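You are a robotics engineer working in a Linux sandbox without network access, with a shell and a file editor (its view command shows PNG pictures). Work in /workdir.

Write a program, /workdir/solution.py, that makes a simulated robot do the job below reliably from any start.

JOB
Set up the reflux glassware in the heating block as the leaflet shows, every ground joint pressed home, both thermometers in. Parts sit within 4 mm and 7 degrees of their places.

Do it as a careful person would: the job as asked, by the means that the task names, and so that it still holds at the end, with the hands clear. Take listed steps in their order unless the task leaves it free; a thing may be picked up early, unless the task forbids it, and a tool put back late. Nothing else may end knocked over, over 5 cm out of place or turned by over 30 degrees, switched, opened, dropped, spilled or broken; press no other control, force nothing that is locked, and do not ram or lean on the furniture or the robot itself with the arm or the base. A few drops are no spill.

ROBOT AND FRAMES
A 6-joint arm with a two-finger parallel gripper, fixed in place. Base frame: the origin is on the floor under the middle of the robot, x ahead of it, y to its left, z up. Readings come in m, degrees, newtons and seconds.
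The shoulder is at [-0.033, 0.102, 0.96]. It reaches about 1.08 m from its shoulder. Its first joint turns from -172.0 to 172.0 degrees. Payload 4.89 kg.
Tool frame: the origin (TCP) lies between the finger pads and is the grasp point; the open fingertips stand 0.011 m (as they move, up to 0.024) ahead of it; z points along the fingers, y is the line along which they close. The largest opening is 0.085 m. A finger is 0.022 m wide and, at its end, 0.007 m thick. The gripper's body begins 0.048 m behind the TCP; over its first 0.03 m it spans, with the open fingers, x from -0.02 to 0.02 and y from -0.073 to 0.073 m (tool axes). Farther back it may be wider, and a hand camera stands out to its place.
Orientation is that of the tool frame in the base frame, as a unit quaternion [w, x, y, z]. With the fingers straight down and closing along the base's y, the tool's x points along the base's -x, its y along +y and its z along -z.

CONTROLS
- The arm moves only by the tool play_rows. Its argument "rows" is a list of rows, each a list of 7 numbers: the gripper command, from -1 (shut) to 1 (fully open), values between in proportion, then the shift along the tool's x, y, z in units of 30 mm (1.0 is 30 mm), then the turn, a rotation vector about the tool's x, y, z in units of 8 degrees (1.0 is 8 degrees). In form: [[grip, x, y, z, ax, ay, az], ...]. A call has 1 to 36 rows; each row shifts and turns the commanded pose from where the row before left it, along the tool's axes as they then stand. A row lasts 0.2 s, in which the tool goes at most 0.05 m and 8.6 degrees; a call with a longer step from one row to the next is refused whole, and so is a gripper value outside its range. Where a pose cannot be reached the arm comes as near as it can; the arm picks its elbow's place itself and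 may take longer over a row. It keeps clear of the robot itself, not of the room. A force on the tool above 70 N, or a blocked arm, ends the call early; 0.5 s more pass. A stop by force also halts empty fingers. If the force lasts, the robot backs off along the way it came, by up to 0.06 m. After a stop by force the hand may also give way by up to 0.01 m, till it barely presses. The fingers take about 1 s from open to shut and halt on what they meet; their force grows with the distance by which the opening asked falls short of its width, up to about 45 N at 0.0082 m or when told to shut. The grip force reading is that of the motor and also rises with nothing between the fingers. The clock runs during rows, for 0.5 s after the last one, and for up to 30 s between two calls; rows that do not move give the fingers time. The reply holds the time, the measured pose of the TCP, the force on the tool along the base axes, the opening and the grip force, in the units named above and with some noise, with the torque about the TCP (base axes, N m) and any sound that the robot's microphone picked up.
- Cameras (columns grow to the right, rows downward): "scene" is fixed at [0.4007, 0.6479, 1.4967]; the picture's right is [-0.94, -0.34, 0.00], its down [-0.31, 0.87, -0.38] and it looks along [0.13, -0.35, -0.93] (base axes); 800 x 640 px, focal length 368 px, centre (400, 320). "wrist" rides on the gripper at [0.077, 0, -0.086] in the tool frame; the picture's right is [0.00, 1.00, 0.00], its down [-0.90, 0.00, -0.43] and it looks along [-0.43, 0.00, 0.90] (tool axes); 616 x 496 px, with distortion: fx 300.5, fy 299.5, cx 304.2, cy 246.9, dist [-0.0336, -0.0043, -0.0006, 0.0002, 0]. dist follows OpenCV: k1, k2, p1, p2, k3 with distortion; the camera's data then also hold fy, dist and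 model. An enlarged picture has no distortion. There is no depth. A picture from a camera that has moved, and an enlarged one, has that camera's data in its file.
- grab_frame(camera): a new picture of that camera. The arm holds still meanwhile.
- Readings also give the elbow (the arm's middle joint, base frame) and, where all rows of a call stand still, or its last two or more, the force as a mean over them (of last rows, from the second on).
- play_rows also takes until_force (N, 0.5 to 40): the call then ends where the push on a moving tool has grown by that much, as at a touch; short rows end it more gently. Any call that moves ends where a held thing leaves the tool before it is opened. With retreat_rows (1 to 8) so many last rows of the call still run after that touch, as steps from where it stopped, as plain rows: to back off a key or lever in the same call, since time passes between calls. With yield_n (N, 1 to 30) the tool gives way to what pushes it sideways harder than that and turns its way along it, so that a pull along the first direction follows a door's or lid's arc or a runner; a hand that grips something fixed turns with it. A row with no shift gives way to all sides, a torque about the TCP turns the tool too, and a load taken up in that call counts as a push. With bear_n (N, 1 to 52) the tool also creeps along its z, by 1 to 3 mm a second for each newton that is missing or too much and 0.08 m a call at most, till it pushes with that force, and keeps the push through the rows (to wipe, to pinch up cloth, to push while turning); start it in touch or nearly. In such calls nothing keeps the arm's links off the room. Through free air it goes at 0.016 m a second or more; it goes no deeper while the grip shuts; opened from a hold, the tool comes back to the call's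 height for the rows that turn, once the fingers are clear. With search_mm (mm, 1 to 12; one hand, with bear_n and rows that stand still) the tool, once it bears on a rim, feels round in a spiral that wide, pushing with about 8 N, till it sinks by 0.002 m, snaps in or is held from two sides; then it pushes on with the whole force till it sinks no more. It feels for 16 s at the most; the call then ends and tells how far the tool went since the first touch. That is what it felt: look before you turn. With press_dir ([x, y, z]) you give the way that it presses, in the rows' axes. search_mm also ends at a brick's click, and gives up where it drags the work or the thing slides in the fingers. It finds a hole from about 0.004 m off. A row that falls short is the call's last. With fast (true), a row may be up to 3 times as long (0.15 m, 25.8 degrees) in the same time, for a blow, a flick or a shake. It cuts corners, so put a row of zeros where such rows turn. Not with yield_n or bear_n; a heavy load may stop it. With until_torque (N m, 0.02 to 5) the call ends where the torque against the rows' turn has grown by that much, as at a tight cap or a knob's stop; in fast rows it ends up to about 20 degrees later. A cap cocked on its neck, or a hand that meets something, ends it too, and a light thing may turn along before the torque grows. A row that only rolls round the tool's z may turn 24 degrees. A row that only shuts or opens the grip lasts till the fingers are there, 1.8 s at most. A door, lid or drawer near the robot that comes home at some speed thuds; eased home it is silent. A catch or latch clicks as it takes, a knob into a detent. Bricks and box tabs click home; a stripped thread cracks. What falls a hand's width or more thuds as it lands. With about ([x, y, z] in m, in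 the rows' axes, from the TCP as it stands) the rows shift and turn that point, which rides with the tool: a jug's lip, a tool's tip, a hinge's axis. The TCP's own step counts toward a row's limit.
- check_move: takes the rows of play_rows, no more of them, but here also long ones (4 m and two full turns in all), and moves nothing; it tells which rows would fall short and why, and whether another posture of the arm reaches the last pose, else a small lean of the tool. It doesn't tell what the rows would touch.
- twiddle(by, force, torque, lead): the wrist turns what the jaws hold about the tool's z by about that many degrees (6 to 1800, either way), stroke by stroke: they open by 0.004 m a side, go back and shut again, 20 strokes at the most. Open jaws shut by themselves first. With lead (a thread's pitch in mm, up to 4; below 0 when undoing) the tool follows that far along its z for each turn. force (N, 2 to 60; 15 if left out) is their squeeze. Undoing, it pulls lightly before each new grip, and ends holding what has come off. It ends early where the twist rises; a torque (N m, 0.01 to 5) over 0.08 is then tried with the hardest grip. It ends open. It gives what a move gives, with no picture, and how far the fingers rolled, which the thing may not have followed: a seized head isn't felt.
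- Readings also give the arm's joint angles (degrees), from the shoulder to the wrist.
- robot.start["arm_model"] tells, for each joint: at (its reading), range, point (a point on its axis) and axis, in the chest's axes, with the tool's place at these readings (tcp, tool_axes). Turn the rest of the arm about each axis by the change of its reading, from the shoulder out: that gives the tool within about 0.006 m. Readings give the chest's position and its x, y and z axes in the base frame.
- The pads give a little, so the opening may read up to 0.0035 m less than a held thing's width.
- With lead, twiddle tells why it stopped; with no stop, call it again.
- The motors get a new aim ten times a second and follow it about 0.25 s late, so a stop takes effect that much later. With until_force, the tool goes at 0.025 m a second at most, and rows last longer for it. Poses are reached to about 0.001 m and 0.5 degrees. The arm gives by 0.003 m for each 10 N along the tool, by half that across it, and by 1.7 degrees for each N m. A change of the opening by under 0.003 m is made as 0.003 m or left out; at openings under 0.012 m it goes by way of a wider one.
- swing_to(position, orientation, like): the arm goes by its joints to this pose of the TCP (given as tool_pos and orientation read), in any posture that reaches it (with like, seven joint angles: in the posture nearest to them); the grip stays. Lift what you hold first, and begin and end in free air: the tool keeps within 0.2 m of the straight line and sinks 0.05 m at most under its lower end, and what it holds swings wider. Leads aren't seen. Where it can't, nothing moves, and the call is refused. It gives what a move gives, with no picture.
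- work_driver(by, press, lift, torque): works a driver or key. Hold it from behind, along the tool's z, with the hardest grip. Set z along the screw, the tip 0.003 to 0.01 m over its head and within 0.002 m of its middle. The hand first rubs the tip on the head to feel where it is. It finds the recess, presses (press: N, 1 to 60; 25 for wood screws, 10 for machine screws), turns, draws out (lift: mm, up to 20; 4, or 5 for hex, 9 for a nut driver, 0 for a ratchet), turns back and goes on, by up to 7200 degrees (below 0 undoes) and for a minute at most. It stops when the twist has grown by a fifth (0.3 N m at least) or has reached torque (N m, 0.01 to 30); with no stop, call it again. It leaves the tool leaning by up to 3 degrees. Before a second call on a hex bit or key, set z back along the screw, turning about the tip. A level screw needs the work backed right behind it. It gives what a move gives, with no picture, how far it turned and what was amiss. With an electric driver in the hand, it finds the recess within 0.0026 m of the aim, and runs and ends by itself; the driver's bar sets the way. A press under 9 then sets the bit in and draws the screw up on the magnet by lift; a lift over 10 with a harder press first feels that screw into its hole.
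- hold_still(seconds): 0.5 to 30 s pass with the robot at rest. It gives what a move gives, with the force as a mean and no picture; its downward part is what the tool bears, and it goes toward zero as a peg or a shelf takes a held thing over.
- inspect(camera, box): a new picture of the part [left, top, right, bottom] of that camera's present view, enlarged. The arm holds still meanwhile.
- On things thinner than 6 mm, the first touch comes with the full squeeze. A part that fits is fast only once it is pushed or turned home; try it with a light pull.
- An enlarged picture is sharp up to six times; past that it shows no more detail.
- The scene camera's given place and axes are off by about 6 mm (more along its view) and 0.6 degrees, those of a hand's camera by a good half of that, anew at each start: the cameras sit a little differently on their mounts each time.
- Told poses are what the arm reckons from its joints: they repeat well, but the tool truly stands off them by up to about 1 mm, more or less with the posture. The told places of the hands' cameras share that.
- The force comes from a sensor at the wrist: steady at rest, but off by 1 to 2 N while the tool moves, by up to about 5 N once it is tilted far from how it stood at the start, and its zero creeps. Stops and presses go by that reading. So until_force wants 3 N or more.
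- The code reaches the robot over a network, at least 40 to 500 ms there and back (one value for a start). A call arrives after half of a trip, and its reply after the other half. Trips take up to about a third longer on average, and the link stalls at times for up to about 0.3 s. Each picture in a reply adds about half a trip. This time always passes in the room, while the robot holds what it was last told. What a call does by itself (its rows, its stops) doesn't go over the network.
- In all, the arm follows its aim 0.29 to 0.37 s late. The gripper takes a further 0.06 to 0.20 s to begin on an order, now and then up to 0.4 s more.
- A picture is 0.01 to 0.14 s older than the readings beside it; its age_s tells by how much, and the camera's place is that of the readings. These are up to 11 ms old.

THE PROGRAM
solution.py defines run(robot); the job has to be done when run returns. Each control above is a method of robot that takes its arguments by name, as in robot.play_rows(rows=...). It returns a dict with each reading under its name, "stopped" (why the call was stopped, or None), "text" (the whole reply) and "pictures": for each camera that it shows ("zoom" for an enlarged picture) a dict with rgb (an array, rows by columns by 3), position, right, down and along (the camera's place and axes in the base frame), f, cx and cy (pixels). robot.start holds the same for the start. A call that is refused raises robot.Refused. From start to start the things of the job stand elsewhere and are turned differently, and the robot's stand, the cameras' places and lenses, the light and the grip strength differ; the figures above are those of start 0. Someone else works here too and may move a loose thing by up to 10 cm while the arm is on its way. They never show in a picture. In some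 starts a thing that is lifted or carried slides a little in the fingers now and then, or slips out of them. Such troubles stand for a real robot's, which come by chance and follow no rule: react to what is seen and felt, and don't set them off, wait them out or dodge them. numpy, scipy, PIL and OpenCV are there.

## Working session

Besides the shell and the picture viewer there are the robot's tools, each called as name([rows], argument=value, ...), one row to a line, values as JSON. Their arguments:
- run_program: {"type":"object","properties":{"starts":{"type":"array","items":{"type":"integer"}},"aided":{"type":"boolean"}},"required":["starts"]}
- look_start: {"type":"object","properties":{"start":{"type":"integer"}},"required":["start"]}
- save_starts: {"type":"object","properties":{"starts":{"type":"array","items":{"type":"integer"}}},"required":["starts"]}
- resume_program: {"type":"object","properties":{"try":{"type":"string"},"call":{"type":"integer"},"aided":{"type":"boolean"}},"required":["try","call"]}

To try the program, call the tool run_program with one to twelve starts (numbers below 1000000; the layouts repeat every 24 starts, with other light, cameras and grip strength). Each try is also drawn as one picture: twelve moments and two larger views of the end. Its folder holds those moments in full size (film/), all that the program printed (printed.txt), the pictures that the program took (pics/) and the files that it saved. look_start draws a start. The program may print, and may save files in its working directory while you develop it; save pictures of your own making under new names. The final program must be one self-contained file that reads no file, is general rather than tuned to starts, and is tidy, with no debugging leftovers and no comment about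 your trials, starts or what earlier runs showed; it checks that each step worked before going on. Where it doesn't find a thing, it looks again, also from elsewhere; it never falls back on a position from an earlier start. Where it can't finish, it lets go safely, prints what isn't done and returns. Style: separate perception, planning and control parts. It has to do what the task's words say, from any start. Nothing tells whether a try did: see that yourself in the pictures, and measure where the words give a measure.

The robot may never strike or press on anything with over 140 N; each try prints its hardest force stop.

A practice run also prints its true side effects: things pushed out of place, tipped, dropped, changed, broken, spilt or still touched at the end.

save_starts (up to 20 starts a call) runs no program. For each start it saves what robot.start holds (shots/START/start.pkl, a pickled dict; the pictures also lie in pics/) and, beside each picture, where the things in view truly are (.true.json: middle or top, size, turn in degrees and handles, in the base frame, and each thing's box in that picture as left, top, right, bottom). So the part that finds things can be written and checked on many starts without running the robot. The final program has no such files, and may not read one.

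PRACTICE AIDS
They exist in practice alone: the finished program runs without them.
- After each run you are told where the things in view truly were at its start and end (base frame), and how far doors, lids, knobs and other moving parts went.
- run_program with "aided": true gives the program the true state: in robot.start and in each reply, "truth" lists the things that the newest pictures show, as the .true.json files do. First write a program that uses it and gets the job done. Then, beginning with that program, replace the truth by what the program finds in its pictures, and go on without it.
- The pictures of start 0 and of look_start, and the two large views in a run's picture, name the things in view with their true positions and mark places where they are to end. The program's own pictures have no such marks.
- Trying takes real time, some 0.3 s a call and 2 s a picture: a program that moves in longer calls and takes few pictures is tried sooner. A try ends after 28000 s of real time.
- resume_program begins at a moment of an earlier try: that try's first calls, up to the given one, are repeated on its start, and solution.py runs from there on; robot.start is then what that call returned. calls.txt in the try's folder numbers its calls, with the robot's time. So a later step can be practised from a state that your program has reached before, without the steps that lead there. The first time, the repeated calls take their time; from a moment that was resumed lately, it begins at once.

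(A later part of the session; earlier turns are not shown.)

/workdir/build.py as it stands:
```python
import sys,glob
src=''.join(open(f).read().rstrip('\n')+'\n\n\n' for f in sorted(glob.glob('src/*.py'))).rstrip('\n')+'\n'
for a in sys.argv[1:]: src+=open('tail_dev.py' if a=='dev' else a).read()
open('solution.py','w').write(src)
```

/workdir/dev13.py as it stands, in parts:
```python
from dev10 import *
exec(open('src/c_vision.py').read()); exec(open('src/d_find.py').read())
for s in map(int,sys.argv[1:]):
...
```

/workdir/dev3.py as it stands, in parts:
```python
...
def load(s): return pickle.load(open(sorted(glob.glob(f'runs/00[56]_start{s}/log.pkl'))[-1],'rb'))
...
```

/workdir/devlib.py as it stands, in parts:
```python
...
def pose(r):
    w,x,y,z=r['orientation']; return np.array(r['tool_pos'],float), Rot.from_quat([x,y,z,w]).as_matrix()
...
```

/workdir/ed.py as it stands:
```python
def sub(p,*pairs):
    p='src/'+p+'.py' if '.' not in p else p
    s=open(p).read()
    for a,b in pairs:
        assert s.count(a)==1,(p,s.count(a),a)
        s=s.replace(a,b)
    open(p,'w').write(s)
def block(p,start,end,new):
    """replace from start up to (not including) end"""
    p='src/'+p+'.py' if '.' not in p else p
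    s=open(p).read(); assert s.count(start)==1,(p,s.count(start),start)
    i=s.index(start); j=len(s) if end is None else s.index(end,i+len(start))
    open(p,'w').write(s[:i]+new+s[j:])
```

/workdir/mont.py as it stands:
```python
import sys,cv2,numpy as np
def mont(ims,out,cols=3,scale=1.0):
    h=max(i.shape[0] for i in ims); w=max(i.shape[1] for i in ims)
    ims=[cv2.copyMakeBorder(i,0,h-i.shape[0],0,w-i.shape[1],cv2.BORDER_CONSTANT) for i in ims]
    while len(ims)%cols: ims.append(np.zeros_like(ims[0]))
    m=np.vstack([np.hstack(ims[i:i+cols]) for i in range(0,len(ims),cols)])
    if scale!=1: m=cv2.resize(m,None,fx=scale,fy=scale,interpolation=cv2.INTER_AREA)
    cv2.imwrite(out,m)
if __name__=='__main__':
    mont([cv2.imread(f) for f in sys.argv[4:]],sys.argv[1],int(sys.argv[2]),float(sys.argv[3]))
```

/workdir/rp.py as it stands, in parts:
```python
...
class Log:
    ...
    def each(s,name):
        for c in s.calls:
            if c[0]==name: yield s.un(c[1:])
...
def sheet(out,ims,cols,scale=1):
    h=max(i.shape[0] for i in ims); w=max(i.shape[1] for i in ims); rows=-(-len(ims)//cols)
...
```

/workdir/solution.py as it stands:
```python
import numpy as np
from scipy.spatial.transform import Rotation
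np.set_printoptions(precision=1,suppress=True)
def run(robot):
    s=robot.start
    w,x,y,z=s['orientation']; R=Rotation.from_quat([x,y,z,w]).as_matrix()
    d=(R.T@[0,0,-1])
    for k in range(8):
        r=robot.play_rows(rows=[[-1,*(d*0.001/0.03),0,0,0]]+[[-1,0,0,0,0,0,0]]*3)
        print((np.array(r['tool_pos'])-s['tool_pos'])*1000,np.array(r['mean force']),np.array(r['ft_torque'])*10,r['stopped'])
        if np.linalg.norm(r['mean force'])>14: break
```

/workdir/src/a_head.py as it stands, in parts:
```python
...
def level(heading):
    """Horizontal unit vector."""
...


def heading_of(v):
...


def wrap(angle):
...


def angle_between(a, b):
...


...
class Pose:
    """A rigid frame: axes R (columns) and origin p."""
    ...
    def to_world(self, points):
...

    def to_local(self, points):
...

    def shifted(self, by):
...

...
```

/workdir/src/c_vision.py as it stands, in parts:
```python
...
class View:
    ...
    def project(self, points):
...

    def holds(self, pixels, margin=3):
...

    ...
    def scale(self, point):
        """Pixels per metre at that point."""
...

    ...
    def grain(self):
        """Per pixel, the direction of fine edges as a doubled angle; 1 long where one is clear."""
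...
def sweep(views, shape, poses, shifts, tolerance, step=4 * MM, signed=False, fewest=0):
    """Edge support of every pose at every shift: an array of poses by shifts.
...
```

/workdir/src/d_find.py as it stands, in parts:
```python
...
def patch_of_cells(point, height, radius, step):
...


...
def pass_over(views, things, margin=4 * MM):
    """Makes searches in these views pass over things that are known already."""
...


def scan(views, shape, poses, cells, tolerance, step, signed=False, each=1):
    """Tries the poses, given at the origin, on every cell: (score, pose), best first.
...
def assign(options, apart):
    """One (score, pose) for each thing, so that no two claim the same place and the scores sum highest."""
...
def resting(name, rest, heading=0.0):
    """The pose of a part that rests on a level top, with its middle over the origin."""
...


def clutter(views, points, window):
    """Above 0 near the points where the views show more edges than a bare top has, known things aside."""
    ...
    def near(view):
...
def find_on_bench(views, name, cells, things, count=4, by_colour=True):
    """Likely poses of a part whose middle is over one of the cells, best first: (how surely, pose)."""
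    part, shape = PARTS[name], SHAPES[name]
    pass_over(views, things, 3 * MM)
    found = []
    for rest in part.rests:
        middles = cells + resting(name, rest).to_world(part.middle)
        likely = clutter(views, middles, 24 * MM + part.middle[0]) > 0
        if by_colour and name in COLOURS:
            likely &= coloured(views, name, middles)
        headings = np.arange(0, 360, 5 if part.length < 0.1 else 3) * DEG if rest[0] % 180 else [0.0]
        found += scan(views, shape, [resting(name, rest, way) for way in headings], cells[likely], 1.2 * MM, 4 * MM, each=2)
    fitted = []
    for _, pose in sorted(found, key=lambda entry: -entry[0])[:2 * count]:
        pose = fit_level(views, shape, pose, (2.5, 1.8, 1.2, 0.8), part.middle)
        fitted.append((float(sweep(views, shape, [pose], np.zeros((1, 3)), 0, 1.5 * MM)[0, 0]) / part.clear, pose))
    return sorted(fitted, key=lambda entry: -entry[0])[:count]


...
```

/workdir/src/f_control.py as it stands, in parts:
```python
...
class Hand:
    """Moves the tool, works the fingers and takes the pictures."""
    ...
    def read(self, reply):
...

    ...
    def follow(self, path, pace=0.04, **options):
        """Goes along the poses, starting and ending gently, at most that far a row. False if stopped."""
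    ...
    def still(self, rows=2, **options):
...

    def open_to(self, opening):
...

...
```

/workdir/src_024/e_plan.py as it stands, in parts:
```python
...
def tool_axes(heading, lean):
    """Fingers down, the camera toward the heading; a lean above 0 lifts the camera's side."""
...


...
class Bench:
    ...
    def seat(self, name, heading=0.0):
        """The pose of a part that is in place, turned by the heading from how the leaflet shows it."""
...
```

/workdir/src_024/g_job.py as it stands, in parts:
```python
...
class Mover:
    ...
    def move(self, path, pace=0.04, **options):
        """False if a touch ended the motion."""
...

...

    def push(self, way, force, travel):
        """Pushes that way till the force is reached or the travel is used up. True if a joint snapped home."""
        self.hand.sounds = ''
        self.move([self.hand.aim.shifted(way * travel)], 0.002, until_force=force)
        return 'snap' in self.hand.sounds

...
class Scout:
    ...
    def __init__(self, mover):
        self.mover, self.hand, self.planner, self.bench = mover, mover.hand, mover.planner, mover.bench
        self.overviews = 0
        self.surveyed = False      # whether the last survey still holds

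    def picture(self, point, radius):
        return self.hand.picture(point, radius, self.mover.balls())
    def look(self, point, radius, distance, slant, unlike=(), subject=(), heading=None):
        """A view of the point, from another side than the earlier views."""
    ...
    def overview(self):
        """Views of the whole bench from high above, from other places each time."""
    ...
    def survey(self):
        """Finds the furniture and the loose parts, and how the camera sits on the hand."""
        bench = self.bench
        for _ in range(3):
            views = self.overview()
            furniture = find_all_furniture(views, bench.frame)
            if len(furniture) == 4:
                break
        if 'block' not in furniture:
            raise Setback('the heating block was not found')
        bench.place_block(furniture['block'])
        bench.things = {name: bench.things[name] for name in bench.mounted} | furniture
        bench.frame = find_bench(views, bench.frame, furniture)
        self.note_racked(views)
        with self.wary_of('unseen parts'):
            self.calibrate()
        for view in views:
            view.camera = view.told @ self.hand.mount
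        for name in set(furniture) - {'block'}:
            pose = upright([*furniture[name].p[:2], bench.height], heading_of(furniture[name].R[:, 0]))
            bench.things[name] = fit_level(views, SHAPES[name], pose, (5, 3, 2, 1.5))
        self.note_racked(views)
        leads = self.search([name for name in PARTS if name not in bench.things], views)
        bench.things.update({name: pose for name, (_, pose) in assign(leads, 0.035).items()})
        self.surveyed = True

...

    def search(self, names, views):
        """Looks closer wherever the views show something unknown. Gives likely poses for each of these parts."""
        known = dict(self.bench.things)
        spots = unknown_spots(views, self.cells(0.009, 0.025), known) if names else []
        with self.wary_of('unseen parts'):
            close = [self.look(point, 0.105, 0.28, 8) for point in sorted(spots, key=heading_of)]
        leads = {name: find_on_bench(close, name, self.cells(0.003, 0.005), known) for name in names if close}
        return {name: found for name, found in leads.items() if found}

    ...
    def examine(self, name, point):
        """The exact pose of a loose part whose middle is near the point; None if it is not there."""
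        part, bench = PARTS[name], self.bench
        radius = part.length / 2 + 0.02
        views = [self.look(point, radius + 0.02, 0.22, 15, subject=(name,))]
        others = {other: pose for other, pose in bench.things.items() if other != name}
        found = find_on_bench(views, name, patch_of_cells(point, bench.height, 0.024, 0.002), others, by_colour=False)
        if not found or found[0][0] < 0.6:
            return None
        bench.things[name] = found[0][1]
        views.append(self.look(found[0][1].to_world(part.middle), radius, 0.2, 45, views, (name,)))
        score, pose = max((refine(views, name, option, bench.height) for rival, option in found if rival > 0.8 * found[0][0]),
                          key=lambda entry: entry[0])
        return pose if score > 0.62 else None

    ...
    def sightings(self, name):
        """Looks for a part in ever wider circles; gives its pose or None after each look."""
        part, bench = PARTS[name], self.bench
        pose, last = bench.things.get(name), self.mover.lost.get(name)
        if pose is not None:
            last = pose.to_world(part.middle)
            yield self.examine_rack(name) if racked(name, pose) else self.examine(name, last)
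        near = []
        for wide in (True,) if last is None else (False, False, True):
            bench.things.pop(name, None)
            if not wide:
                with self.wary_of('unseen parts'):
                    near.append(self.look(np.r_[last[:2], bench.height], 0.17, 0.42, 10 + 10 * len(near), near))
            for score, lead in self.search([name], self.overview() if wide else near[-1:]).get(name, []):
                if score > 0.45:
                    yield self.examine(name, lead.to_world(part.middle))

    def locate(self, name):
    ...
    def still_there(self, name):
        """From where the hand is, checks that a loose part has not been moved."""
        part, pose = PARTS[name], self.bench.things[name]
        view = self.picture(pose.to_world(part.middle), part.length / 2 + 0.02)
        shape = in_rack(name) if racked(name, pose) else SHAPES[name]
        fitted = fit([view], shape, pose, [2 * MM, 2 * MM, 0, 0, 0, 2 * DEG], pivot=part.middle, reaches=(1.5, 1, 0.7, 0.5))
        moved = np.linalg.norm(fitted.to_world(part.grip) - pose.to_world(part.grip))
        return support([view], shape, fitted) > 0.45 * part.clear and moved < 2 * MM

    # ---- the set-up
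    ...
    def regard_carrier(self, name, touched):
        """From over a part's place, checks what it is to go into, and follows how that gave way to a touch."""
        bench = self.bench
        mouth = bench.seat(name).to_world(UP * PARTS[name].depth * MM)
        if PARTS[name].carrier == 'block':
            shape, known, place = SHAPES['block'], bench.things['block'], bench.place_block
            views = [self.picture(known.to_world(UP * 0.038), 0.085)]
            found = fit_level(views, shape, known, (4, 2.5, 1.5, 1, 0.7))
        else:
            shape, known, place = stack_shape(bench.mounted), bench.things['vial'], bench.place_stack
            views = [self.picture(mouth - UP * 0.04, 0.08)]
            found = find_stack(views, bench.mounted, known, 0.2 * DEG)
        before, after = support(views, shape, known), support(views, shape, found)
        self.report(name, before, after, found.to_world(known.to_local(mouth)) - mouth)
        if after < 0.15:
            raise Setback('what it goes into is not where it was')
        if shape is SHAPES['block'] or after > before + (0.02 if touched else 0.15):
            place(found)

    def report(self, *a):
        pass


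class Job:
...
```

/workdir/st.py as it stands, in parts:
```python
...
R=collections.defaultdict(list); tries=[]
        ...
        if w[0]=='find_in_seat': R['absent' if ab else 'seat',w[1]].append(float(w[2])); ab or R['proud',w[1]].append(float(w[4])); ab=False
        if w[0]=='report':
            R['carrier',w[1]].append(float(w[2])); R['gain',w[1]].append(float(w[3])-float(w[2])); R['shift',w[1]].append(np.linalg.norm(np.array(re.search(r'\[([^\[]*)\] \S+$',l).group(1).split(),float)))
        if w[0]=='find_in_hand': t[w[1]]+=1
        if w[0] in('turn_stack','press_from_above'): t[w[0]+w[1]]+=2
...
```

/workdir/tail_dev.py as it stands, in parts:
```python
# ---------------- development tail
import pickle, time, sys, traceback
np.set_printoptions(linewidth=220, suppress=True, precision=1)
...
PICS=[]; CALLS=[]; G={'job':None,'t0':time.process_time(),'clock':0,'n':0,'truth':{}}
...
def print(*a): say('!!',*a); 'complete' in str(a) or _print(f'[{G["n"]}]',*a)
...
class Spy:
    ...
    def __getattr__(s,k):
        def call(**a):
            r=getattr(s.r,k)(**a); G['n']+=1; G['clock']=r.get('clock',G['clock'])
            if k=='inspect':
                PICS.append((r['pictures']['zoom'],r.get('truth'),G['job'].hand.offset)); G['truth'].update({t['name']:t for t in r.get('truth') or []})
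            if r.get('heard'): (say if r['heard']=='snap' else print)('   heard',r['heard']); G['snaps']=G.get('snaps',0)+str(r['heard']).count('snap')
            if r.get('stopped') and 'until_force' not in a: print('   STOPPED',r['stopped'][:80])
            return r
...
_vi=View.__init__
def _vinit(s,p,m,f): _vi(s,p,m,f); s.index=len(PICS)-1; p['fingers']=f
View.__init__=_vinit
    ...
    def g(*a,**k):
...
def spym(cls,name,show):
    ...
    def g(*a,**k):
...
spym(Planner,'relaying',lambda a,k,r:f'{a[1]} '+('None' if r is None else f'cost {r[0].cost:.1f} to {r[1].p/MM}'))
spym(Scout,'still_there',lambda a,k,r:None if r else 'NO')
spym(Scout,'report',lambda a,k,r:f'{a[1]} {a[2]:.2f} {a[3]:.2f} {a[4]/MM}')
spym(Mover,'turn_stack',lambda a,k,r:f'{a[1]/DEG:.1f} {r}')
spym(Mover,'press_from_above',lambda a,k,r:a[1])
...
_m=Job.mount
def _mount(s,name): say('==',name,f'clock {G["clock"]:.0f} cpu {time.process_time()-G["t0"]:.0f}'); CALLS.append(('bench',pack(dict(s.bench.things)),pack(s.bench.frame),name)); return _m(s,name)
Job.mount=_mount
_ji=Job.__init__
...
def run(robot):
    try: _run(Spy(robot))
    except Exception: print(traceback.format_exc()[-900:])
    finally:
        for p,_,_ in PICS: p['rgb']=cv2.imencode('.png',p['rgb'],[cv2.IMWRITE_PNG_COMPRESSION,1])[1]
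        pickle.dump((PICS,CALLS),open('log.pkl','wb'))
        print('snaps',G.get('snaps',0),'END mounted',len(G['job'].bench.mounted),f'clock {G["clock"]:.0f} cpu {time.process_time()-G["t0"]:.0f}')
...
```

```bash
cd /workdir && cat > e7.py <<'E'
from ed import *
J='src/g_job.py'
sub(J,
 ('''    def push(self, way, force, travel):
        """Pushes that way till the force is reached or the travel is used up. True if a joint snapped home."""
        self.hand.sounds = ''
''','''    def lower(self, mouth, axis, depth):
        """Lowers the held part from just over a mouth till it meets something. Gives how far it has gone in, or None.

        Where it binds on its way, the hand gives way to the side and pushes a little harder.
        """
        hand, idle, sunk = self.hand, self.hand.force, 0.0
        for force in (4, 9):
            side = np.cross(axis, np.cross(hand.force - idle, axis))
            start = hand.aim.shifted(np.clip(side, -4, 4) * 0.25 * MM)
            if self.move([start, start.shifted(-axis * 0.012)], 0.0015, until_force=force) \\
                    and self.move([start.shifted(-axis * (depth - sunk + 0.015))], 0.003, until_force=4):
                return None
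            sunk = (mouth - (hand.pose @ self.load.pose).p) @ axis
            if not 0.7 * MM < sunk < depth - 6 * MM:
                break
        return sunk

    def push(self, way, force, travel):
        """Pushes that way till the force is reached or the travel is used up. True if a joint snapped home."""
        self.hand.sounds = ''
'''),
 ('''            free = mover.move([begun.shifted(-seat.axis * 0.012)], 0.0015, until_force=4) and \\
                mover.move([begun.shifted(-seat.axis * (depth + 0.015))], 0.003, until_force=4)
            if not free and (mouth - (hand.pose @ load.pose).p) @ seat.axis > 0.008:
                return seat
''','''            sunk = mover.lower(mouth, seat.axis, depth)
            if sunk is not None and sunk > 0.008:
                return seat
'''),
 ('''        self.report(name, before, after, found.to_world(known.to_local(mouth)) - mouth)
''',''),
 ('''
    def report(self, *a):
        pass
''',''),
 ('''        leads = self.search([name for name in PARTS if name not in bench.things], views)
        bench.things.update({name: pose for name, (_, pose) in assign(leads, 0.035).items()})
''','''        for slants, least in (((8,), 0.65), ((8, 40), 0.45)):
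            leads = self.search([name for name in PARTS if name not in bench.things], views, slants)
            bench.things.update({name: pose for name, (score, pose) in assign(leads, 0.035).items() if score > least})
'''),
 ('''    def search(self, names, views):
        """Looks closer wherever the views show something unknown. Gives likely poses for each of these parts."""
''','''    def search(self, names, views, slants):
        """Looks closer wherever the views show something unknown. Gives likely poses for each of these parts."""
'''),
 ('''            close = [self.look(point, 0.105, 0.28, 8) for point in sorted(spots, key=heading_of)]
''','''            close = [self.look(point, 0.105, 0.28, slant)
                     for point in sorted(spots[:14 // len(slants)], key=heading_of) for slant in slants]
'''),
 ('''        found = find_on_bench(views, name, patch_of_cells(point, bench.height, 0.024, 0.002), others, by_colour=False)
        if not found or found[0][0] < 0.6:
            return None
        bench.things[name] = found[0][1]
        views.append(self.look(found[0][1].to_world(part.middle), radius, 0.2, 45, views, (name,)))
''','''        cells = patch_of_cells(point, bench.height, 0.024, 0.002)
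        found = find_on_bench(views, name, cells, others, by_colour=False)
        if not found or found[0][0] < 0.35:
            return None
        bench.things[name] = found[0][1]
        views.append(self.look(found[0][1].to_world(part.middle), radius, 0.2, 45, views, (name,)))
        if found[0][0] < 0.8:
            found = find_on_bench(views, name, cells, others, by_colour=False) or found
'''),
 ('''            for score, lead in self.search([name], self.overview() if wide else near[-1:]).get(name, []):
                if score > 0.45:
                    yield self.examine(name, lead.to_world(part.middle))
''','''            tried = []
            for score, lead in self.search([name], self.overview() if wide else near[-1:], (8, 40)).get(name, []):
                middle = lead.to_world(part.middle)
                if score > 0.4 and all(np.linalg.norm(middle - other) > 0.02 for other in tried):
                    tried.append(middle)
                    yield self.examine(name, middle)
'''),
 ('''        return support([view], shape, fitted) > 0.45 * part.clear and moved < 2 * MM
''','''        faint = self.doubted is not None and np.linalg.norm(self.doubted.p - pose.p) < 2 * MM
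        there = moved < 2 * MM and support([view], shape, fitted) > (0.2 if faint else 0.45) * part.clear
        self.doubted = None if there else pose
        return there
'''),
 ('''        self.surveyed = False      # whether the last survey still holds
''','''        self.surveyed = False      # whether the last survey still holds
        self.doubted = None        # the pose in which a part was missed just before it was to be gripped
'''))
sub('tail_dev.py',
 ("spym(Scout,'report',lambda a,k,r:f'{a[1]} {a[2]:.2f} {a[3]:.2f} {a[4]/MM}')\n",
  """SUP=[]; _sup=support
def support(*a): SUP.append(_sup(*a)); return SUP[-1]
spym(Scout,'regard_carrier',lambda a,k,r:f'{a[1]} {SUP[-2]:.2f} {SUP[-1]:.2f}')
"""),
 ("lambda a,k,r:None if r else 'NO')","lambda a,k,r:f'{a[1]} {r} {SUP[-1]/PARTS[a[1]].clear:.2f}')"),
 ("PICS.append((r['pictures']['zoom'],r.get('truth'),G['job'].hand.offset))","z=dict(r['pictures']['zoom']); z['rgb']=cv2.imencode('.png',z['rgb'],[cv2.IMWRITE_PNG_COMPRESSION,1])[1]; PICS.append((z,r.get('truth'),G['job'].hand.offset))"),
 ("p['fingers']=f","PICS[-1][0]['fingers']=f"),
 ("        for p,_,_ in PICS: p['rgb']=cv2.imencode('.png',p['rgb'],[cv2.IMWRITE_PNG_COMPRESSION,1])[1]\n",""),
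 ("import pickle, time,","import resource, pickle, time,"),
 ("""cpu {time.process_time()-G["t0"]:.0f}'); CALLS""","""cpu {time.process_time()-G["t0"]:.0f} rss {resource.getrusage(0).ru_maxrss//1024}'); CALLS"""),
 ("""cpu {time.process_time()-G["t0"]:.0f}')\n# absent""","""cpu {time.process_time()-G["t0"]:.0f} rss {resource.getrusage(0).ru_maxrss//1024}')\n# absent"""))
sub('st.py',("""        if w[0]=='report':
            R['carrier',w[1]].append(float(w[2])); R['gain',w[1]].append(float(w[3])-float(w[2])); R['shift',w[1]].append(np.linalg.norm(np.array(re.search(r'\\[([^\\[]*)\\] \\S+$',l).group(1).split(),float)))
""","""        if w[0]=='regard_carrier': R['carrier',w[1]].append(float(w[2]))
        if w[0]=='still_there': R['there',w[1]].append(float(w[3]))
        if w[0]=='refine': R['refine',w[1]].append(float(w[2]))
        if 'touch(9)' in l: t['hard']+=2
"""))
E
python e7.py && python build.py dev && python -c "import ast;ast.parse(open('solution.py').read())"
```

```text
(no output)
```

run_program(starts=[48,49,29,31], aided=true)

```text
start 48: the program ran to its end; ended at 890 s after 320 calls; force stops 0; side effects: none; picture: runs/027_start48/film.png
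truly, at the start (base frame, m): heating block middle [0.509, 0.442, 0.759], turned 108.0 degrees; reaction vial middle [0.416, 0.623, 0.78], turned -129.0 degrees; stem thermometer middle [0.794, 0.432, 0.831], turned -50.0 degrees; dial thermometer middle [0.603, 0.292, 0.757], turned -163.0 degrees; two-necked head middle [0.825, 0.225, 0.749], turned -57.0 degrees; thermometer adapter middle [0.421, 0.547, 0.751], turned -104.0 degrees; air condenser middle [0.451, 0.731, 0.811], turned -11.0 degrees; drying tube middle [0.659, 0.592, 0.75], turned -61.0 degrees; glassware stand middle [0.505, 0.72, 0.757], turned -11.0 degrees
truly, at the end (base frame, m): heating block middle [0.509, 0.442, 0.759], turned 108.0 degrees; reaction vial middle [0.509, 0.443, 0.788], turned -63.0 degrees; stem thermometer middle [0.508, 0.446, 0.862], turned 58.0 degrees; dial thermometer middle [0.525, 0.396, 0.785], turned -131.0 degrees; two-necked head middle [0.502, 0.465, 0.849], turned 107.0 degrees; thermometer adapter middle [0.508, 0.447, 0.885], turned -31.0 degrees; air condenser middle [0.495, 0.488, 0.927], turned 96.0 degrees; drying tube middle [0.494, 0.491, 1.003], turned -162.0 degrees
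[320] snaps 4 END mounted 7 clock 889 cpu 207 rss 514

start 49: the program ran to its end; ended at 757 s after 318 calls; force stops 0; side effects: none; picture: runs/027_start49/film.png
truly, at the start (base frame, m): heating block middle [0.606, 0.464, 0.759], turned -136.0 degrees; reaction vial middle [0.317, 0.798, 0.78], turned -55.0 degrees; stem thermometer middle [0.851, 0.407, 0.831], turned -47.0 degrees; dial thermometer middle [0.782, 0.254, 0.75], turned -91.0 degrees; two-necked head middle [0.726, 0.488, 0.749], turned 149.0 degrees; thermometer adapter middle [0.483, 0.628, 0.751], turned -163.0 degrees; air condenser middle [0.453, 0.795, 0.811], turned -38.0 degrees; drying tube middle [0.504, 0.493, 0.75], turned 25.0 degrees
truly, at the end (base frame, m): heating block middle [0.606, 0.464, 0.759], turned -136.0 degrees; reaction vial middle [0.606, 0.464, 0.788], turned -151.0 degrees; stem thermometer middle [0.604, 0.462, 0.862], turned 175.0 degrees; dial thermometer middle [0.641, 0.499, 0.785], turned 126.0 degrees; two-necked head middle [0.589, 0.448, 0.849], turned -135.0 degrees; thermometer adapter middle [0.603, 0.462, 0.885], turned -36.0 degrees; air condenser middle [0.572, 0.432, 0.927], turned -107.0 degrees; drying tube middle [0.57, 0.43, 1.004], turned -19.0 degrees
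[318] snaps 4 END mounted 7 clock 756 cpu 227 rss 485

start 29: the program ran to its end; ended at 717 s after 312 calls; force stops 0; side effects: none; picture: runs/027_start29/film.png
truly, at the start (base frame, m): heating block middle [0.632, 0.429, 0.759], turned 37.0 degrees; reaction vial middle [0.577, 0.293, 0.78], turned 29.0 degrees; stem thermometer middle [0.899, 0.207, 0.831], turned -39.0 degrees; dial thermometer middle [0.745, 0.332, 0.757], turned 137.0 degrees; two-necked head middle [0.687, 0.25, 0.749], turned -157.0 degrees; thermometer adapter middle [0.492, 0.405, 0.751], turned -93.0 degrees; air condenser middle [0.533, 0.649, 0.811], turned -67.0 degrees; drying tube middle [0.737, 0.389, 0.75], turned -148.0 degrees
truly, at the end (base frame, m): heating block middle [0.632, 0.429, 0.759], turned 37.0 degrees; reaction vial middle [0.633, 0.429, 0.788], turned 106.0 degrees; stem thermometer middle [0.634, 0.43, 0.862], turned -1.0 degrees; dial thermometer middle [0.593, 0.399, 0.785], turned 81.0 degrees; two-necked head middle [0.65, 0.443, 0.849], turned 38.0 degrees; thermometer adapter middle [0.634, 0.431, 0.885], turned 128.0 degrees; air condenser middle [0.668, 0.457, 0.927], turned -16.0 degrees; drying tube middle [0.67, 0.459, 1.004], turned -122.0 degrees
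[312] snaps 4 END mounted 7 clock 717 cpu 205 rss 458

start 31: the program ran to its end; ended at 801 s after 307 calls; force stops 0; side effects: none; picture: runs/027_start31/film.png
truly, at the start (base frame, m): heating block middle [0.732, 0.527, 0.759], turned 97.0 degrees; reaction vial middle [0.627, 0.628, 0.78], turned 24.0 degrees; stem thermometer middle [0.871, 0.313, 0.831], turned -66.0 degrees; dial thermometer middle [0.679, 0.323, 0.75], turned -44.0 degrees; two-necked head middle [0.659, 0.395, 0.749], turned -51.0 degrees; thermometer adapter middle [0.549, 0.607, 0.751], turned 112.0 degrees; air condenser middle [0.467, 0.738, 0.811], turned -41.0 degrees; drying tube middle [0.502, 0.574, 0.75], turned -61.0 degrees; glassware stand middle [0.508, 0.702, 0.757], turned -41.0 degrees
truly, at the end (base frame, m): heating block middle [0.732, 0.527, 0.759], turned 97.0 degrees; reaction vial middle [0.733, 0.528, 0.788], turned -26.0 degrees; stem thermometer middle [0.732, 0.531, 0.862], turned -137.0 degrees; dial thermometer middle [0.738, 0.48, 0.785], turned 168.0 degrees; two-necked head middle [0.729, 0.551, 0.849], turned 99.0 degrees; thermometer adapter middle [0.732, 0.532, 0.885], turned -172.0 degrees; air condenser middle [0.725, 0.575, 0.927], turned 18.0 degrees; drying tube middle [0.724, 0.578, 1.003], turned -173.0 degrees
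[307] snaps 4 END mounted 7 clock 800 cpu 187 rss 449
```

```bash
cd /workdir && python st.py 027; ls runs/027_start48/film | tail -5; head -12 runs/027_start48/verbose.txt | cut -c1-150; grep -h "touch(9)" -B1 runs/027*/verbose.txt
```

```text
027_start29 {'turn_stack22.1': 2}
027_start31 {'press_from_abovehead': 2, 'press_from_abovecondenser': 2, 'press_from_abovetube': 2}
027_start48 {}
027_start49 {'turn_stack-10.2': 2}
('carrier', 'adapter') 4 [0.52 0.66 0.66 0.67]
('carrier', 'condenser') 4 [0.64 0.64 0.71 0.76]
('carrier', 'dial') 4 [0.67 0.77 0.8  0.8 ]
('carrier', 'head') 4 [0.64 0.67 0.67 0.72]
('carrier', 'stem') 4 [0.69 0.69 0.74 0.76]
('carrier', 'tube') 4 [0.56 0.64 0.68 0.79]
('carrier', 'vial') 4 [0.88 0.92 0.93 0.94]
('proud', 'adapter') 8 [0.  0.1 0.1 0.1 0.2 0.2 0.2 0.3]
('proud', 'condenser') 9 [-0.1 -0.1  0.   0.   0.1  0.2  1. ]
('proud', 'dial') 8 [-0.8 -0.4  0.1  0.1  0.1  0.2  0.4  1.1]
('proud', 'head') 9 [-0.5 -0.4 -0.1  0.1  0.2  0.2  1.1]
('proud', 'stem') 8 [-0.6 -0.5 -0.4 -0.3 -0.2 -0.1 -0.  -0. ]
('proud', 'tube') 9 [0.2 0.2 0.2 0.3 0.4 0.6 1.6]
('proud', 'vial') 8 [-0.3 -0.2 -0.1 -0.  -0.   0.1  0.1  0.6]
('refine', 'adapter') 4 [1.14 1.19 1.23 1.28]
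('refine', 'condenser') 4 [1.25 1.37 1.38 1.38]
('refine', 'dial') 5 [0.96 1.07 1.12 1.18 1.2 ]
('refine', 'head') 5 [0.91 1.23 1.24 1.27 1.44]
('refine', 'stem') 4 [0.95 1.04 1.1  1.12]
('refine', 'tube') 4 [1.11 1.11 1.17 1.29]
('refine', 'vial') 4 [0.84 1.06 1.1  1.12]
('seat', 'adapter') 8 [0.73 0.81 1.14 1.16 1.17 1.32 1.33 1.39]
('seat', 'condenser') 9 [0.81 0.87 0.93 0.97 1.07 1.1  1.11]
('seat', 'dial') 8 [0.85 0.97 1.09 1.18 1.19 1.23 1.26 1.28]
('seat', 'head') 9 [1.05 1.06 1.16 1.33 1.51 1.53 1.54]
('seat', 'stem') 8 [0.65 0.75 0.86 1.   1.02 1.03 1.06 1.07]
('seat', 'tube') 9 [1.01 1.02 1.09 1.18 1.25 1.27 1.27]
('seat', 'vial') 8 [0.57 0.63 0.69 0.77 0.87 1.   1.   1.04]
('there', 'adapter') 4 [0.99 1.11 1.28 1.32]
('there', 'condenser') 4 [1.36 1.43 1.5  1.58]
('there', 'dial') 5 [1.14 1.23 1.24 1.28 1.32]
('there', 'head') 5 [0.6  1.26 1.32 1.35 1.6 ]
('there', 'stem') 4 [0.93 0.94 1.11 1.11]
('there', 'tube') 4 [0.97 1.24 1.25 1.45]
('there', 'vial') 4 [0.87 0.92 1.   1.11]
07_362s.png
08_462s.png
09_580s.png
10_718s.png
11_890s.png
[ 16 p8  ]    find_all_furniture ['leaflet', 'block', 'low rack', 'high rack'] 15.6s
[ 16 p8  ]    place_block err [-3.  -1.5  0.2] tilt 0.0/0 yaw 107.6/108.0 0.0s
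[ 29 p14 ]    calibrate [ 2.6 -2.2 -2. ] [-0.1  0.1 -0. ] z 0.7400 err [-0.2  0.3  0.2] tilt 0.0/0 yaw 107.7/108.0 0.95 0.92 0.93 0.92 0.97 0.96 1.1s
[ 29 p14 ]    place_block err [-0.2  0.3  0.2] tilt 0.0/0 yaw 107.7/108.0 0.0s
[ 29 p14 ]    unknown_spots 7 0.1s
[ 44 p21 ]    find_on_bench vial 0.98 0.59 0.56 0.47 err [-0.1  0.5  0.2] tilt 0.0/0 5.0s
[ 44 p21 ]    find_on_bench dial 1.00 0.74 0.68 0.52 err [ 0.4  0.3 -0.1] tilt 91.6/92 7.4s
[ 44 p21 ]    find_on_bench head 0.47 0.45 0.45 0.44 err [-429.7  319.2    0.7] tilt 90.0/90 yaw -104.2/-57.0 10.9s
[ 44 p21 ]    find_on_bench adapter 0.99 0.55 0.42 err [ 0.2 -0.   0.3] tilt 90.0/90 0.7s
[ 44 p21 ]    find_on_bench tube 0.97 0.63 0.63 0.58 err [-0.  -0.   0.7] tilt 90.0/90 3.1s
[ 44 p21 ]    unknown_spots 4 0.1s
[ 60 p29 ]    find_on_bench head 0.40 0.35 0.35 0.34 err [-387.1  301.4    0.7] tilt 90.0/90 yaw -9.0/-57.0 9.0s
```

View /workdir/runs/027_start48/film.png

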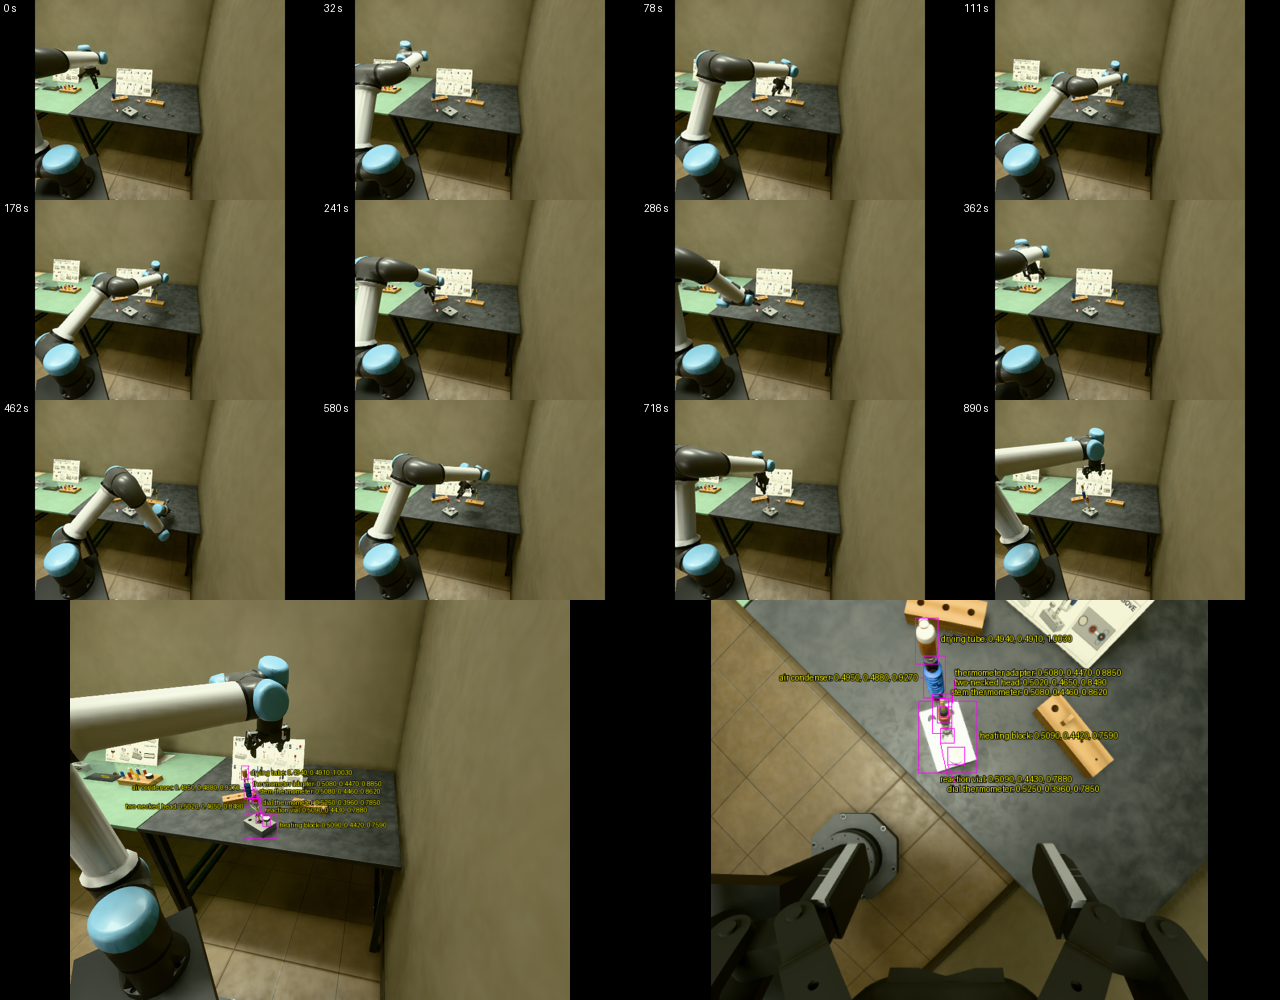

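```bash
cd /workdir && tail -3 runs/027_start29/calls.txt; ls shots | head -30; cat > exp5.py <<'E'

import pickle
np.set_printoptions(precision=1,suppress=True)
def run(robot):
    class R:
        Refused=robot.Refused
        def __getattr__(s,k): return getattr(robot,k)
    r=R(); g=robot.grab_frame(camera='wrist'); st=robot.hold_still(seconds=0.5)
    r.start=dict(st); r.start['pictures']=g['pictures']
    hand=Hand(r)
    def truth():
        t=robot.grab_frame(camera='scene')['truth']
        print([(x['name'][:6],x['centre'],x['tilt']) for x in t if x['name'] in('drying tube','reaction vial','heating block')])
    truth()
    tube=np.array([0.670,0.459,1.004]); way=level(37*DEG)
    axes=tool_axes(heading_of(hand.pose.R[:,0]),0)
    axes=tool_axes(min((37*DEG+k*np.pi/2 for k in (1,3)),key=lambda h:abs(wrap(h-heading_of(hand.pose.R[:,0])))),0)
    goal=Pose(axes,tube+UP*0.022)
    hand.follow([goal.shifted(UP*0.1)]); hand.follow([goal],0.01,until_force=5); print(hand.stopped)
    hand.open_to(0.03)
    hand.follow([goal.shifted(-way*0.0125)],0.002); hand.still(3); print(hand.force); truth()
    hand.follow([goal],0.001); hand.open_to(0.08); hand.follow([goal.shifted(UP*0.1)]); hand.still(10); truth()
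E
python build.py exp5.py
```

```text
310 689.2 s inspect
311 717.2 s play_rows
312 717.2 s inspect
0
1
10
11
2
3
4
5
6
7
8
9
```

resume_program(try="027_start29", call=312, aided=true)

```text
start 29: the program ran to its end; ended at 742 s after 14 calls; force stops 0; side effects: none; picture: runs/028_start29/film.png
truly, at the start (base frame, m): heating block middle [0.632, 0.429, 0.759], turned 37.0 degrees; reaction vial middle [0.577, 0.293, 0.78], turned 29.0 degrees; stem thermometer middle [0.899, 0.207, 0.831], turned -39.0 degrees; dial thermometer middle [0.745, 0.332, 0.757], turned 137.0 degrees; two-necked head middle [0.687, 0.25, 0.749], turned -157.0 degrees; thermometer adapter middle [0.492, 0.405, 0.751], turned -93.0 degrees; air condenser middle [0.533, 0.649, 0.811], turned -67.0 degrees; drying tube middle [0.737, 0.389, 0.75], turned -148.0 degrees
truly, at the end (base frame, m): heating block middle [0.632, 0.429, 0.759], turned 37.0 degrees; reaction vial middle [0.633, 0.429, 0.788], turned 106.0 degrees; stem thermometer middle [0.634, 0.43, 0.862], turned -1.0 degrees; dial thermometer middle [0.593, 0.399, 0.785], turned 81.0 degrees; two-necked head middle [0.651, 0.443, 0.849], turned 38.0 degrees; thermometer adapter middle [0.635, 0.431, 0.885], turned 128.0 degrees; air condenser middle [0.669, 0.457, 0.927], turned -16.0 degrees; drying tube middle [0.67, 0.458, 1.004], turned -122.0 degrees; leaflet middle [0.776, 0.684, 0.873], turned -55.0 degrees; glassware stand middle [0.555, 0.599, 0.757], turned -67.0 degrees
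[('heatin', [0.632, 0.429, 0.759], 0), ('reacti', [0.633, 0.429, 0.788], 1), ('drying', [0.67, 0.459, 1.004], 1)]
None
[-0.4 -0.5 -0.4]
[('heatin', [0.632, 0.429, 0.759], 0), ('reacti', [0.632, 0.429, 0.788], 1), ('drying', [0.663, 0.453, 1.005], 1)]
[('heatin', [0.632, 0.429, 0.759], 0), ('reacti', [0.633, 0.429, 0.788], 1), ('drying', [0.67, 0.458, 1.004], 1)]
```

```bash
cd /workdir && grep -n "head\|!!\|unknown" runs/027_start48/verbose.txt | cut -c1-150 | head -14; cat > e6.py <<'E'
exec(open('rp.py').read())
L=Log('027_start48')
H=np.array([0.825,0.225,0.749])
ims=[]
for a,k,r in L.each('unknown_spots'):
    views,cells,things=a
    pass_over(views, things, 8 * MM)
    w=clutter(views, cells + UP * 0.012, 24 * MM)
    near=np.linalg.norm(cells-H,axis=1)<0.04
    print('max clutter near head',w[near].max(),(w[near]>0).sum(),'spots',[round(np.linalg.norm(p-H),2) for p in r],'elsewhere',np.percentile(w,[50,90,97,99]))
    for v in views:
        c=v.project(H)
        if v.holds(c) and len(ims)<8:
            print('   ',v.index,c,clutter([v], cells[near] + UP * 0.012, 24 * MM).max(), np.median(v.rgb))
            r_=int(0.075*v.scale(H)); x,y=c.astype(int)
            g=(np.linalg.norm(v.grain(),axis=2)*255).astype(np.uint8)
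            for src in (v.rgb[...,::-1],cv2.cvtColor(g,cv2.COLOR_GRAY2BGR)):
                ims.append(cv2.resize(cv2.copyMakeBorder(src,300,300,300,300,0)[y+300-r_:y+300+r_,x+300-r_:x+300+r_],(300,300),interpolation=cv2.INTER_CUBIC))
sheet('v/h48.png',ims,4)
E
python e6.py
```

```text
5:[ 29 p14 ]    unknown_spots 7 0.1s
8:[ 44 p21 ]    find_on_bench head 0.47 0.45 0.45 0.44 err [-429.7  319.2    0.7] tilt 90.0/90 yaw -104.2/-57.0 10.9s
11:[ 44 p21 ]    unknown_spots 4 0.1s
12:[ 60 p29 ]    find_on_bench head 0.40 0.35 0.35 0.34 err [-387.1  301.4    0.7] tilt 90.0/90 yaw -9.0/-57.0 9.0s
40:[118 p49 ] == head clock 354 cpu 96 rss 391
41:[134 p57 ]    unknown_spots 3 0.5s
42:[146 p63 ]    find_on_bench head 0.71 0.39 0.21 0.21 err [0.1 0.4 0.6] tilt 90.0/90 yaw -56.0/-57.0 5.2s
43:[148 p64 ]    find_on_bench head 0.68 0.34 0.30 0.24 err [0.4 0.4 0.6] tilt 90.0/90 yaw -56.6/-57.0 0.8s
44:[150 p65 ]    find_on_bench head 0.85 0.30 0.30 0.18 err [0.  0.4 0.6] tilt 90.0/90 yaw -56.4/-57.0 1.3s
45:[150 p65 ]    refine head 0.91 err [-0.1  0.3  0.6] tilt 90.0/90 yaw -56.5/-57.0 0.2s
46:[150 p65 ]    grasp_to_mount head cost 0.3 lean 38 open 14 0.6s
47:[153 p66 ]    still_there head True 0.60 0.1s
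50:[158 p67 ]    regard_carrier head 0.67 0.66 0.2s
51:[160 p69 ]    find_in_hand head d [ 0.3 -0.4  0.1] [-0.  -0.2  0. ] prior err [-0.8 -0.6 -0.1] tilt 0.4/0 yaw 107.6/108.0 post err [-1.  -0.4  0. ]
max clutter near head 0.348979594707489 41 spots [np.float64(0.54), np.float64(0.01), np.float64(0.4), np.float64(0.24), np.float64(0.4), np.float64(0.58), np.float64(0.28)] elsewhere [-0.06 -0.06  0.04  0.23]
    3 [261.77 131.14] 0.41020408511161804 63.0
max clutter near head 0.348979594707489 41 spots [np.float64(0.01), np.float64(0.52), np.float64(0.4), np.float64(0.28)] elsewhere [-0.06 -0.06 -0.06  0.1 ]
    3 [261.77 131.14] 0.41020408511161804 63.0
max clutter near head 0.3400000059604645 40 spots [np.float64(0.02), np.float64(0.4), np.float64(0.28)] elsewhere [-0.06 -0.06 -0.06  0.01]
    52 [416.69 163.26] 0.34489795804023743 53.0
```

View /workdir/v/h48.png

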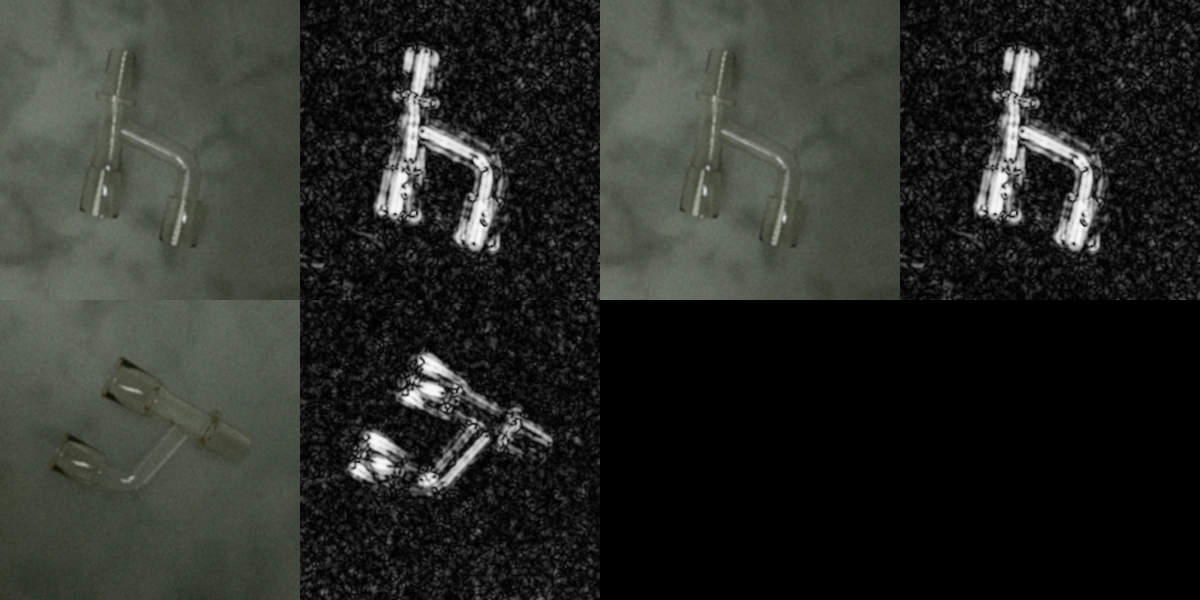

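```bash
cd /workdir && cat > e6.py <<'E'
exec(open('rp.py').read())
L=Log('027_start48')
pose=[c for c in L.each('refine') if c[0][1]=='head'][0][2][1]
H=pose.to_world(PARTS['head'].middle)
ims=[]
for a,k,r in [c for c in L.each('find_on_bench') if c[0][1]=='head'][:3]:
    views,_,cells,things=a[:4]
    pass_over(views, things, 3 * MM)
    print('true',sweep(views,SHAPES['head'],[pose],np.zeros((1,3)),0,1.5*MM)/0.4,'coarse',sweep(views,SHAPES['head'],[pose],np.zeros((1,3)),1.2*MM,4*MM)/0.4,[(round(s,2),p.p[:2]) for s,p in r])
    c=scan(views,SHAPES['head'],[resting('head',rest,w) for rest in PARTS['head'].rests for w in np.arange(0,360,5)*DEG],cells[clutter(views,cells+UP*0.0095,45*MM)>0],1.2*MM,4*MM,each=2)
    print('  coarse rank',[(round(s/0.4,2),int(np.linalg.norm(p.p-pose.p)/MM)) for s,p in c[:12]])
    for v in views:
        c=v.project(H)
        if v.holds(c):
            print('   ',v.index,c,support([v],SHAPES['head'],pose)/0.4,angle_between(v.camera.p-H,UP)/DEG,heading_of(v.camera.p-H)/DEG,v.scale(H))
            r_=int(0.075*v.scale(H)); x,y=c.astype(int)
            ims.append(cv2.resize(cv2.copyMakeBorder(v.rgb[...,::-1],300,300,300,300,0)[y+300-r_:y+300+r_,x+300-r_:x+300+r_],(300,300),interpolation=cv2.INTER_CUBIC))
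sheet('v/h48.png',ims,5)
E
python e6.py
```

```text
true [[0.42]] coarse [[0.27]] [(0.47, array([0.36, 0.57])), (0.45, array([0.49, 0.54])), (0.45, array([0.42, 0.57])), (0.44, array([0.41, 0.49]))]
  coarse rank [(0.4, 452), (0.4, 576), (0.38, 523), (0.37, 230), (0.36, 262), (0.35, 479), (0.34, 577), (0.34, 241), (0.34, 580), (0.33, 395), (0.33, 298), (0.31, 109)]
    15 [301.7  235.04] 0.44172315310259624 10.657980227568519 142.30799277297672 2392.9438247541166
true [[0.57]] coarse [[0.37]] [(0.4, array([0.42, 0.57])), (0.35, array([0.26, 0.52])), (0.35, array([0.42, 0.53])), (0.34, array([0.44, 0.48]))]
  coarse rank [(0.34, 521), (0.29, 493), (0.28, 383), (0.28, 505), (0.25, 639), (0.25, 2), (0.24, 552), (0.24, 374), (0.24, 123), (0.22, 589), (0.21, 341), (0.21, 398)]
    23 [319.98 270.16] 0.5350619898486955 12.403207074054903 122.17949700582281 2373.96590692224
    24 [318.32 277.59] 0.6447551595983426 43.18610454115881 120.61118904476209 2333.264056961698
true [[0.72]] coarse [[0.48]] [(0.71, array([0.85, 0.27])), (0.39, array([0.85, 0.26])), (0.21, array([0.83, 0.02])), (0.21, array([0.84, 0.62]))]
  coarse rank [(0.38, 1), (0.25, 374), (0.24, 376), (0.21, 114), (0.19, 242), (0.18, 355), (0.18, 341), (0.17, 219), (0.17, 396), (0.17, 337), (0.16, 325), (0.15, 346)]
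    59 [343.59 274.79] 0.6186948701522446 13.115486851895543 132.13485662157183 2370.0807850204055
    60 [338.   287.56] 0.8721773371156356 43.99095746442198 137.982845666261 2292.2508914416185
```

View /workdir/v/h48.png

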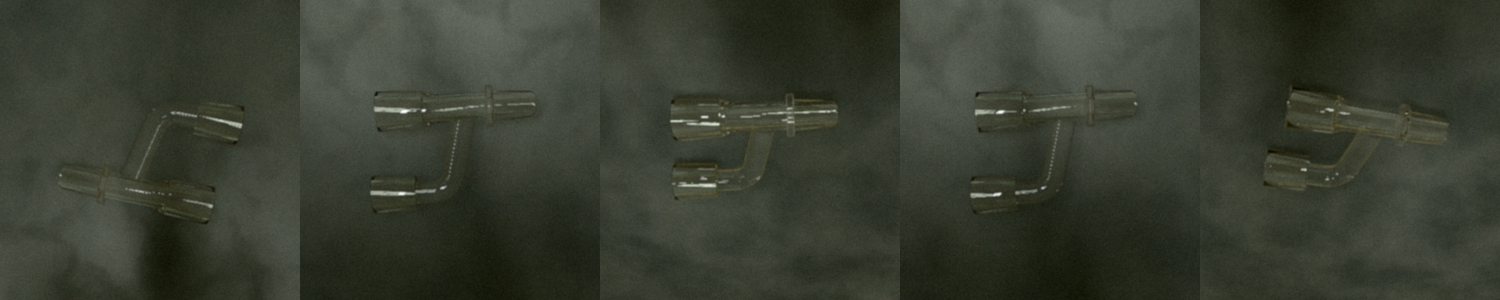

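```bash
cd /workdir && python - <<'E'
from ed import *
sub('src/d_find.py',("[:2 * count]:","[:3 * count]:"))
E
grep -H "Setback\|heard\|STOPPED\|Trace\|slip" runs/01[5-9]*/printed.txt runs/02*/printed.txt | cut -c1-150 | head -50; ls runs | wc -l
```

```text
runs/015_start10/printed.txt:Traceback (most recent call last):
runs/016_start3/printed.txt:push 16 [ 0.07  0.96 -0.02] [-0.13 -0.34 -0.21] F [-0.1  0.3  0.2] w 18.9 stopped in row 7: the force on {'heard': 'snap'}
runs/016_start3/printed.txt:push 16 [-0.12  0.53  0.02] [-0.08 -0.25  0.09] F [-0.2  0.3  0.8] w 22.0 stopped in row 7: the force on {'heard': 'snap'}
runs/017_start3/printed.txt:[120 p42 ]    heard snap
runs/017_start3/printed.txt:[150 p51 ]    heard snap
runs/019_start3/printed.txt:[203 p86 ]    heard snap
runs/019_start3/printed.txt:[231 p95 ]    heard snap
runs/019_start3/printed.txt:[287 p113]    heard snap
runs/020_start3/printed.txt:[116 p43 ]    heard snap
runs/020_start3/printed.txt:[145 p52 ]    heard snap
runs/020_start3/printed.txt:[216 p72 ]    heard snap
runs/020_start3/printed.txt:[245 p81 ]    heard snap
runs/022_start10/printed.txt:[263] drying tube: it slipped out of the fingers
runs/022_start7/printed.txt:[124] two-necked head: it slipped out of the fingers
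runs/023_start10/printed.txt:[299] Setback with the air condenser: it does not go into its place.
runs/023_start10/printed.txt:[365] Setback with the air condenser: it was not found.
runs/024_start48/printed.txt:[125] Setback with the two-necked head: it was not found.
runs/024_start49/printed.txt:[110] Setback with the reaction vial: it does not go into its place.
65
```

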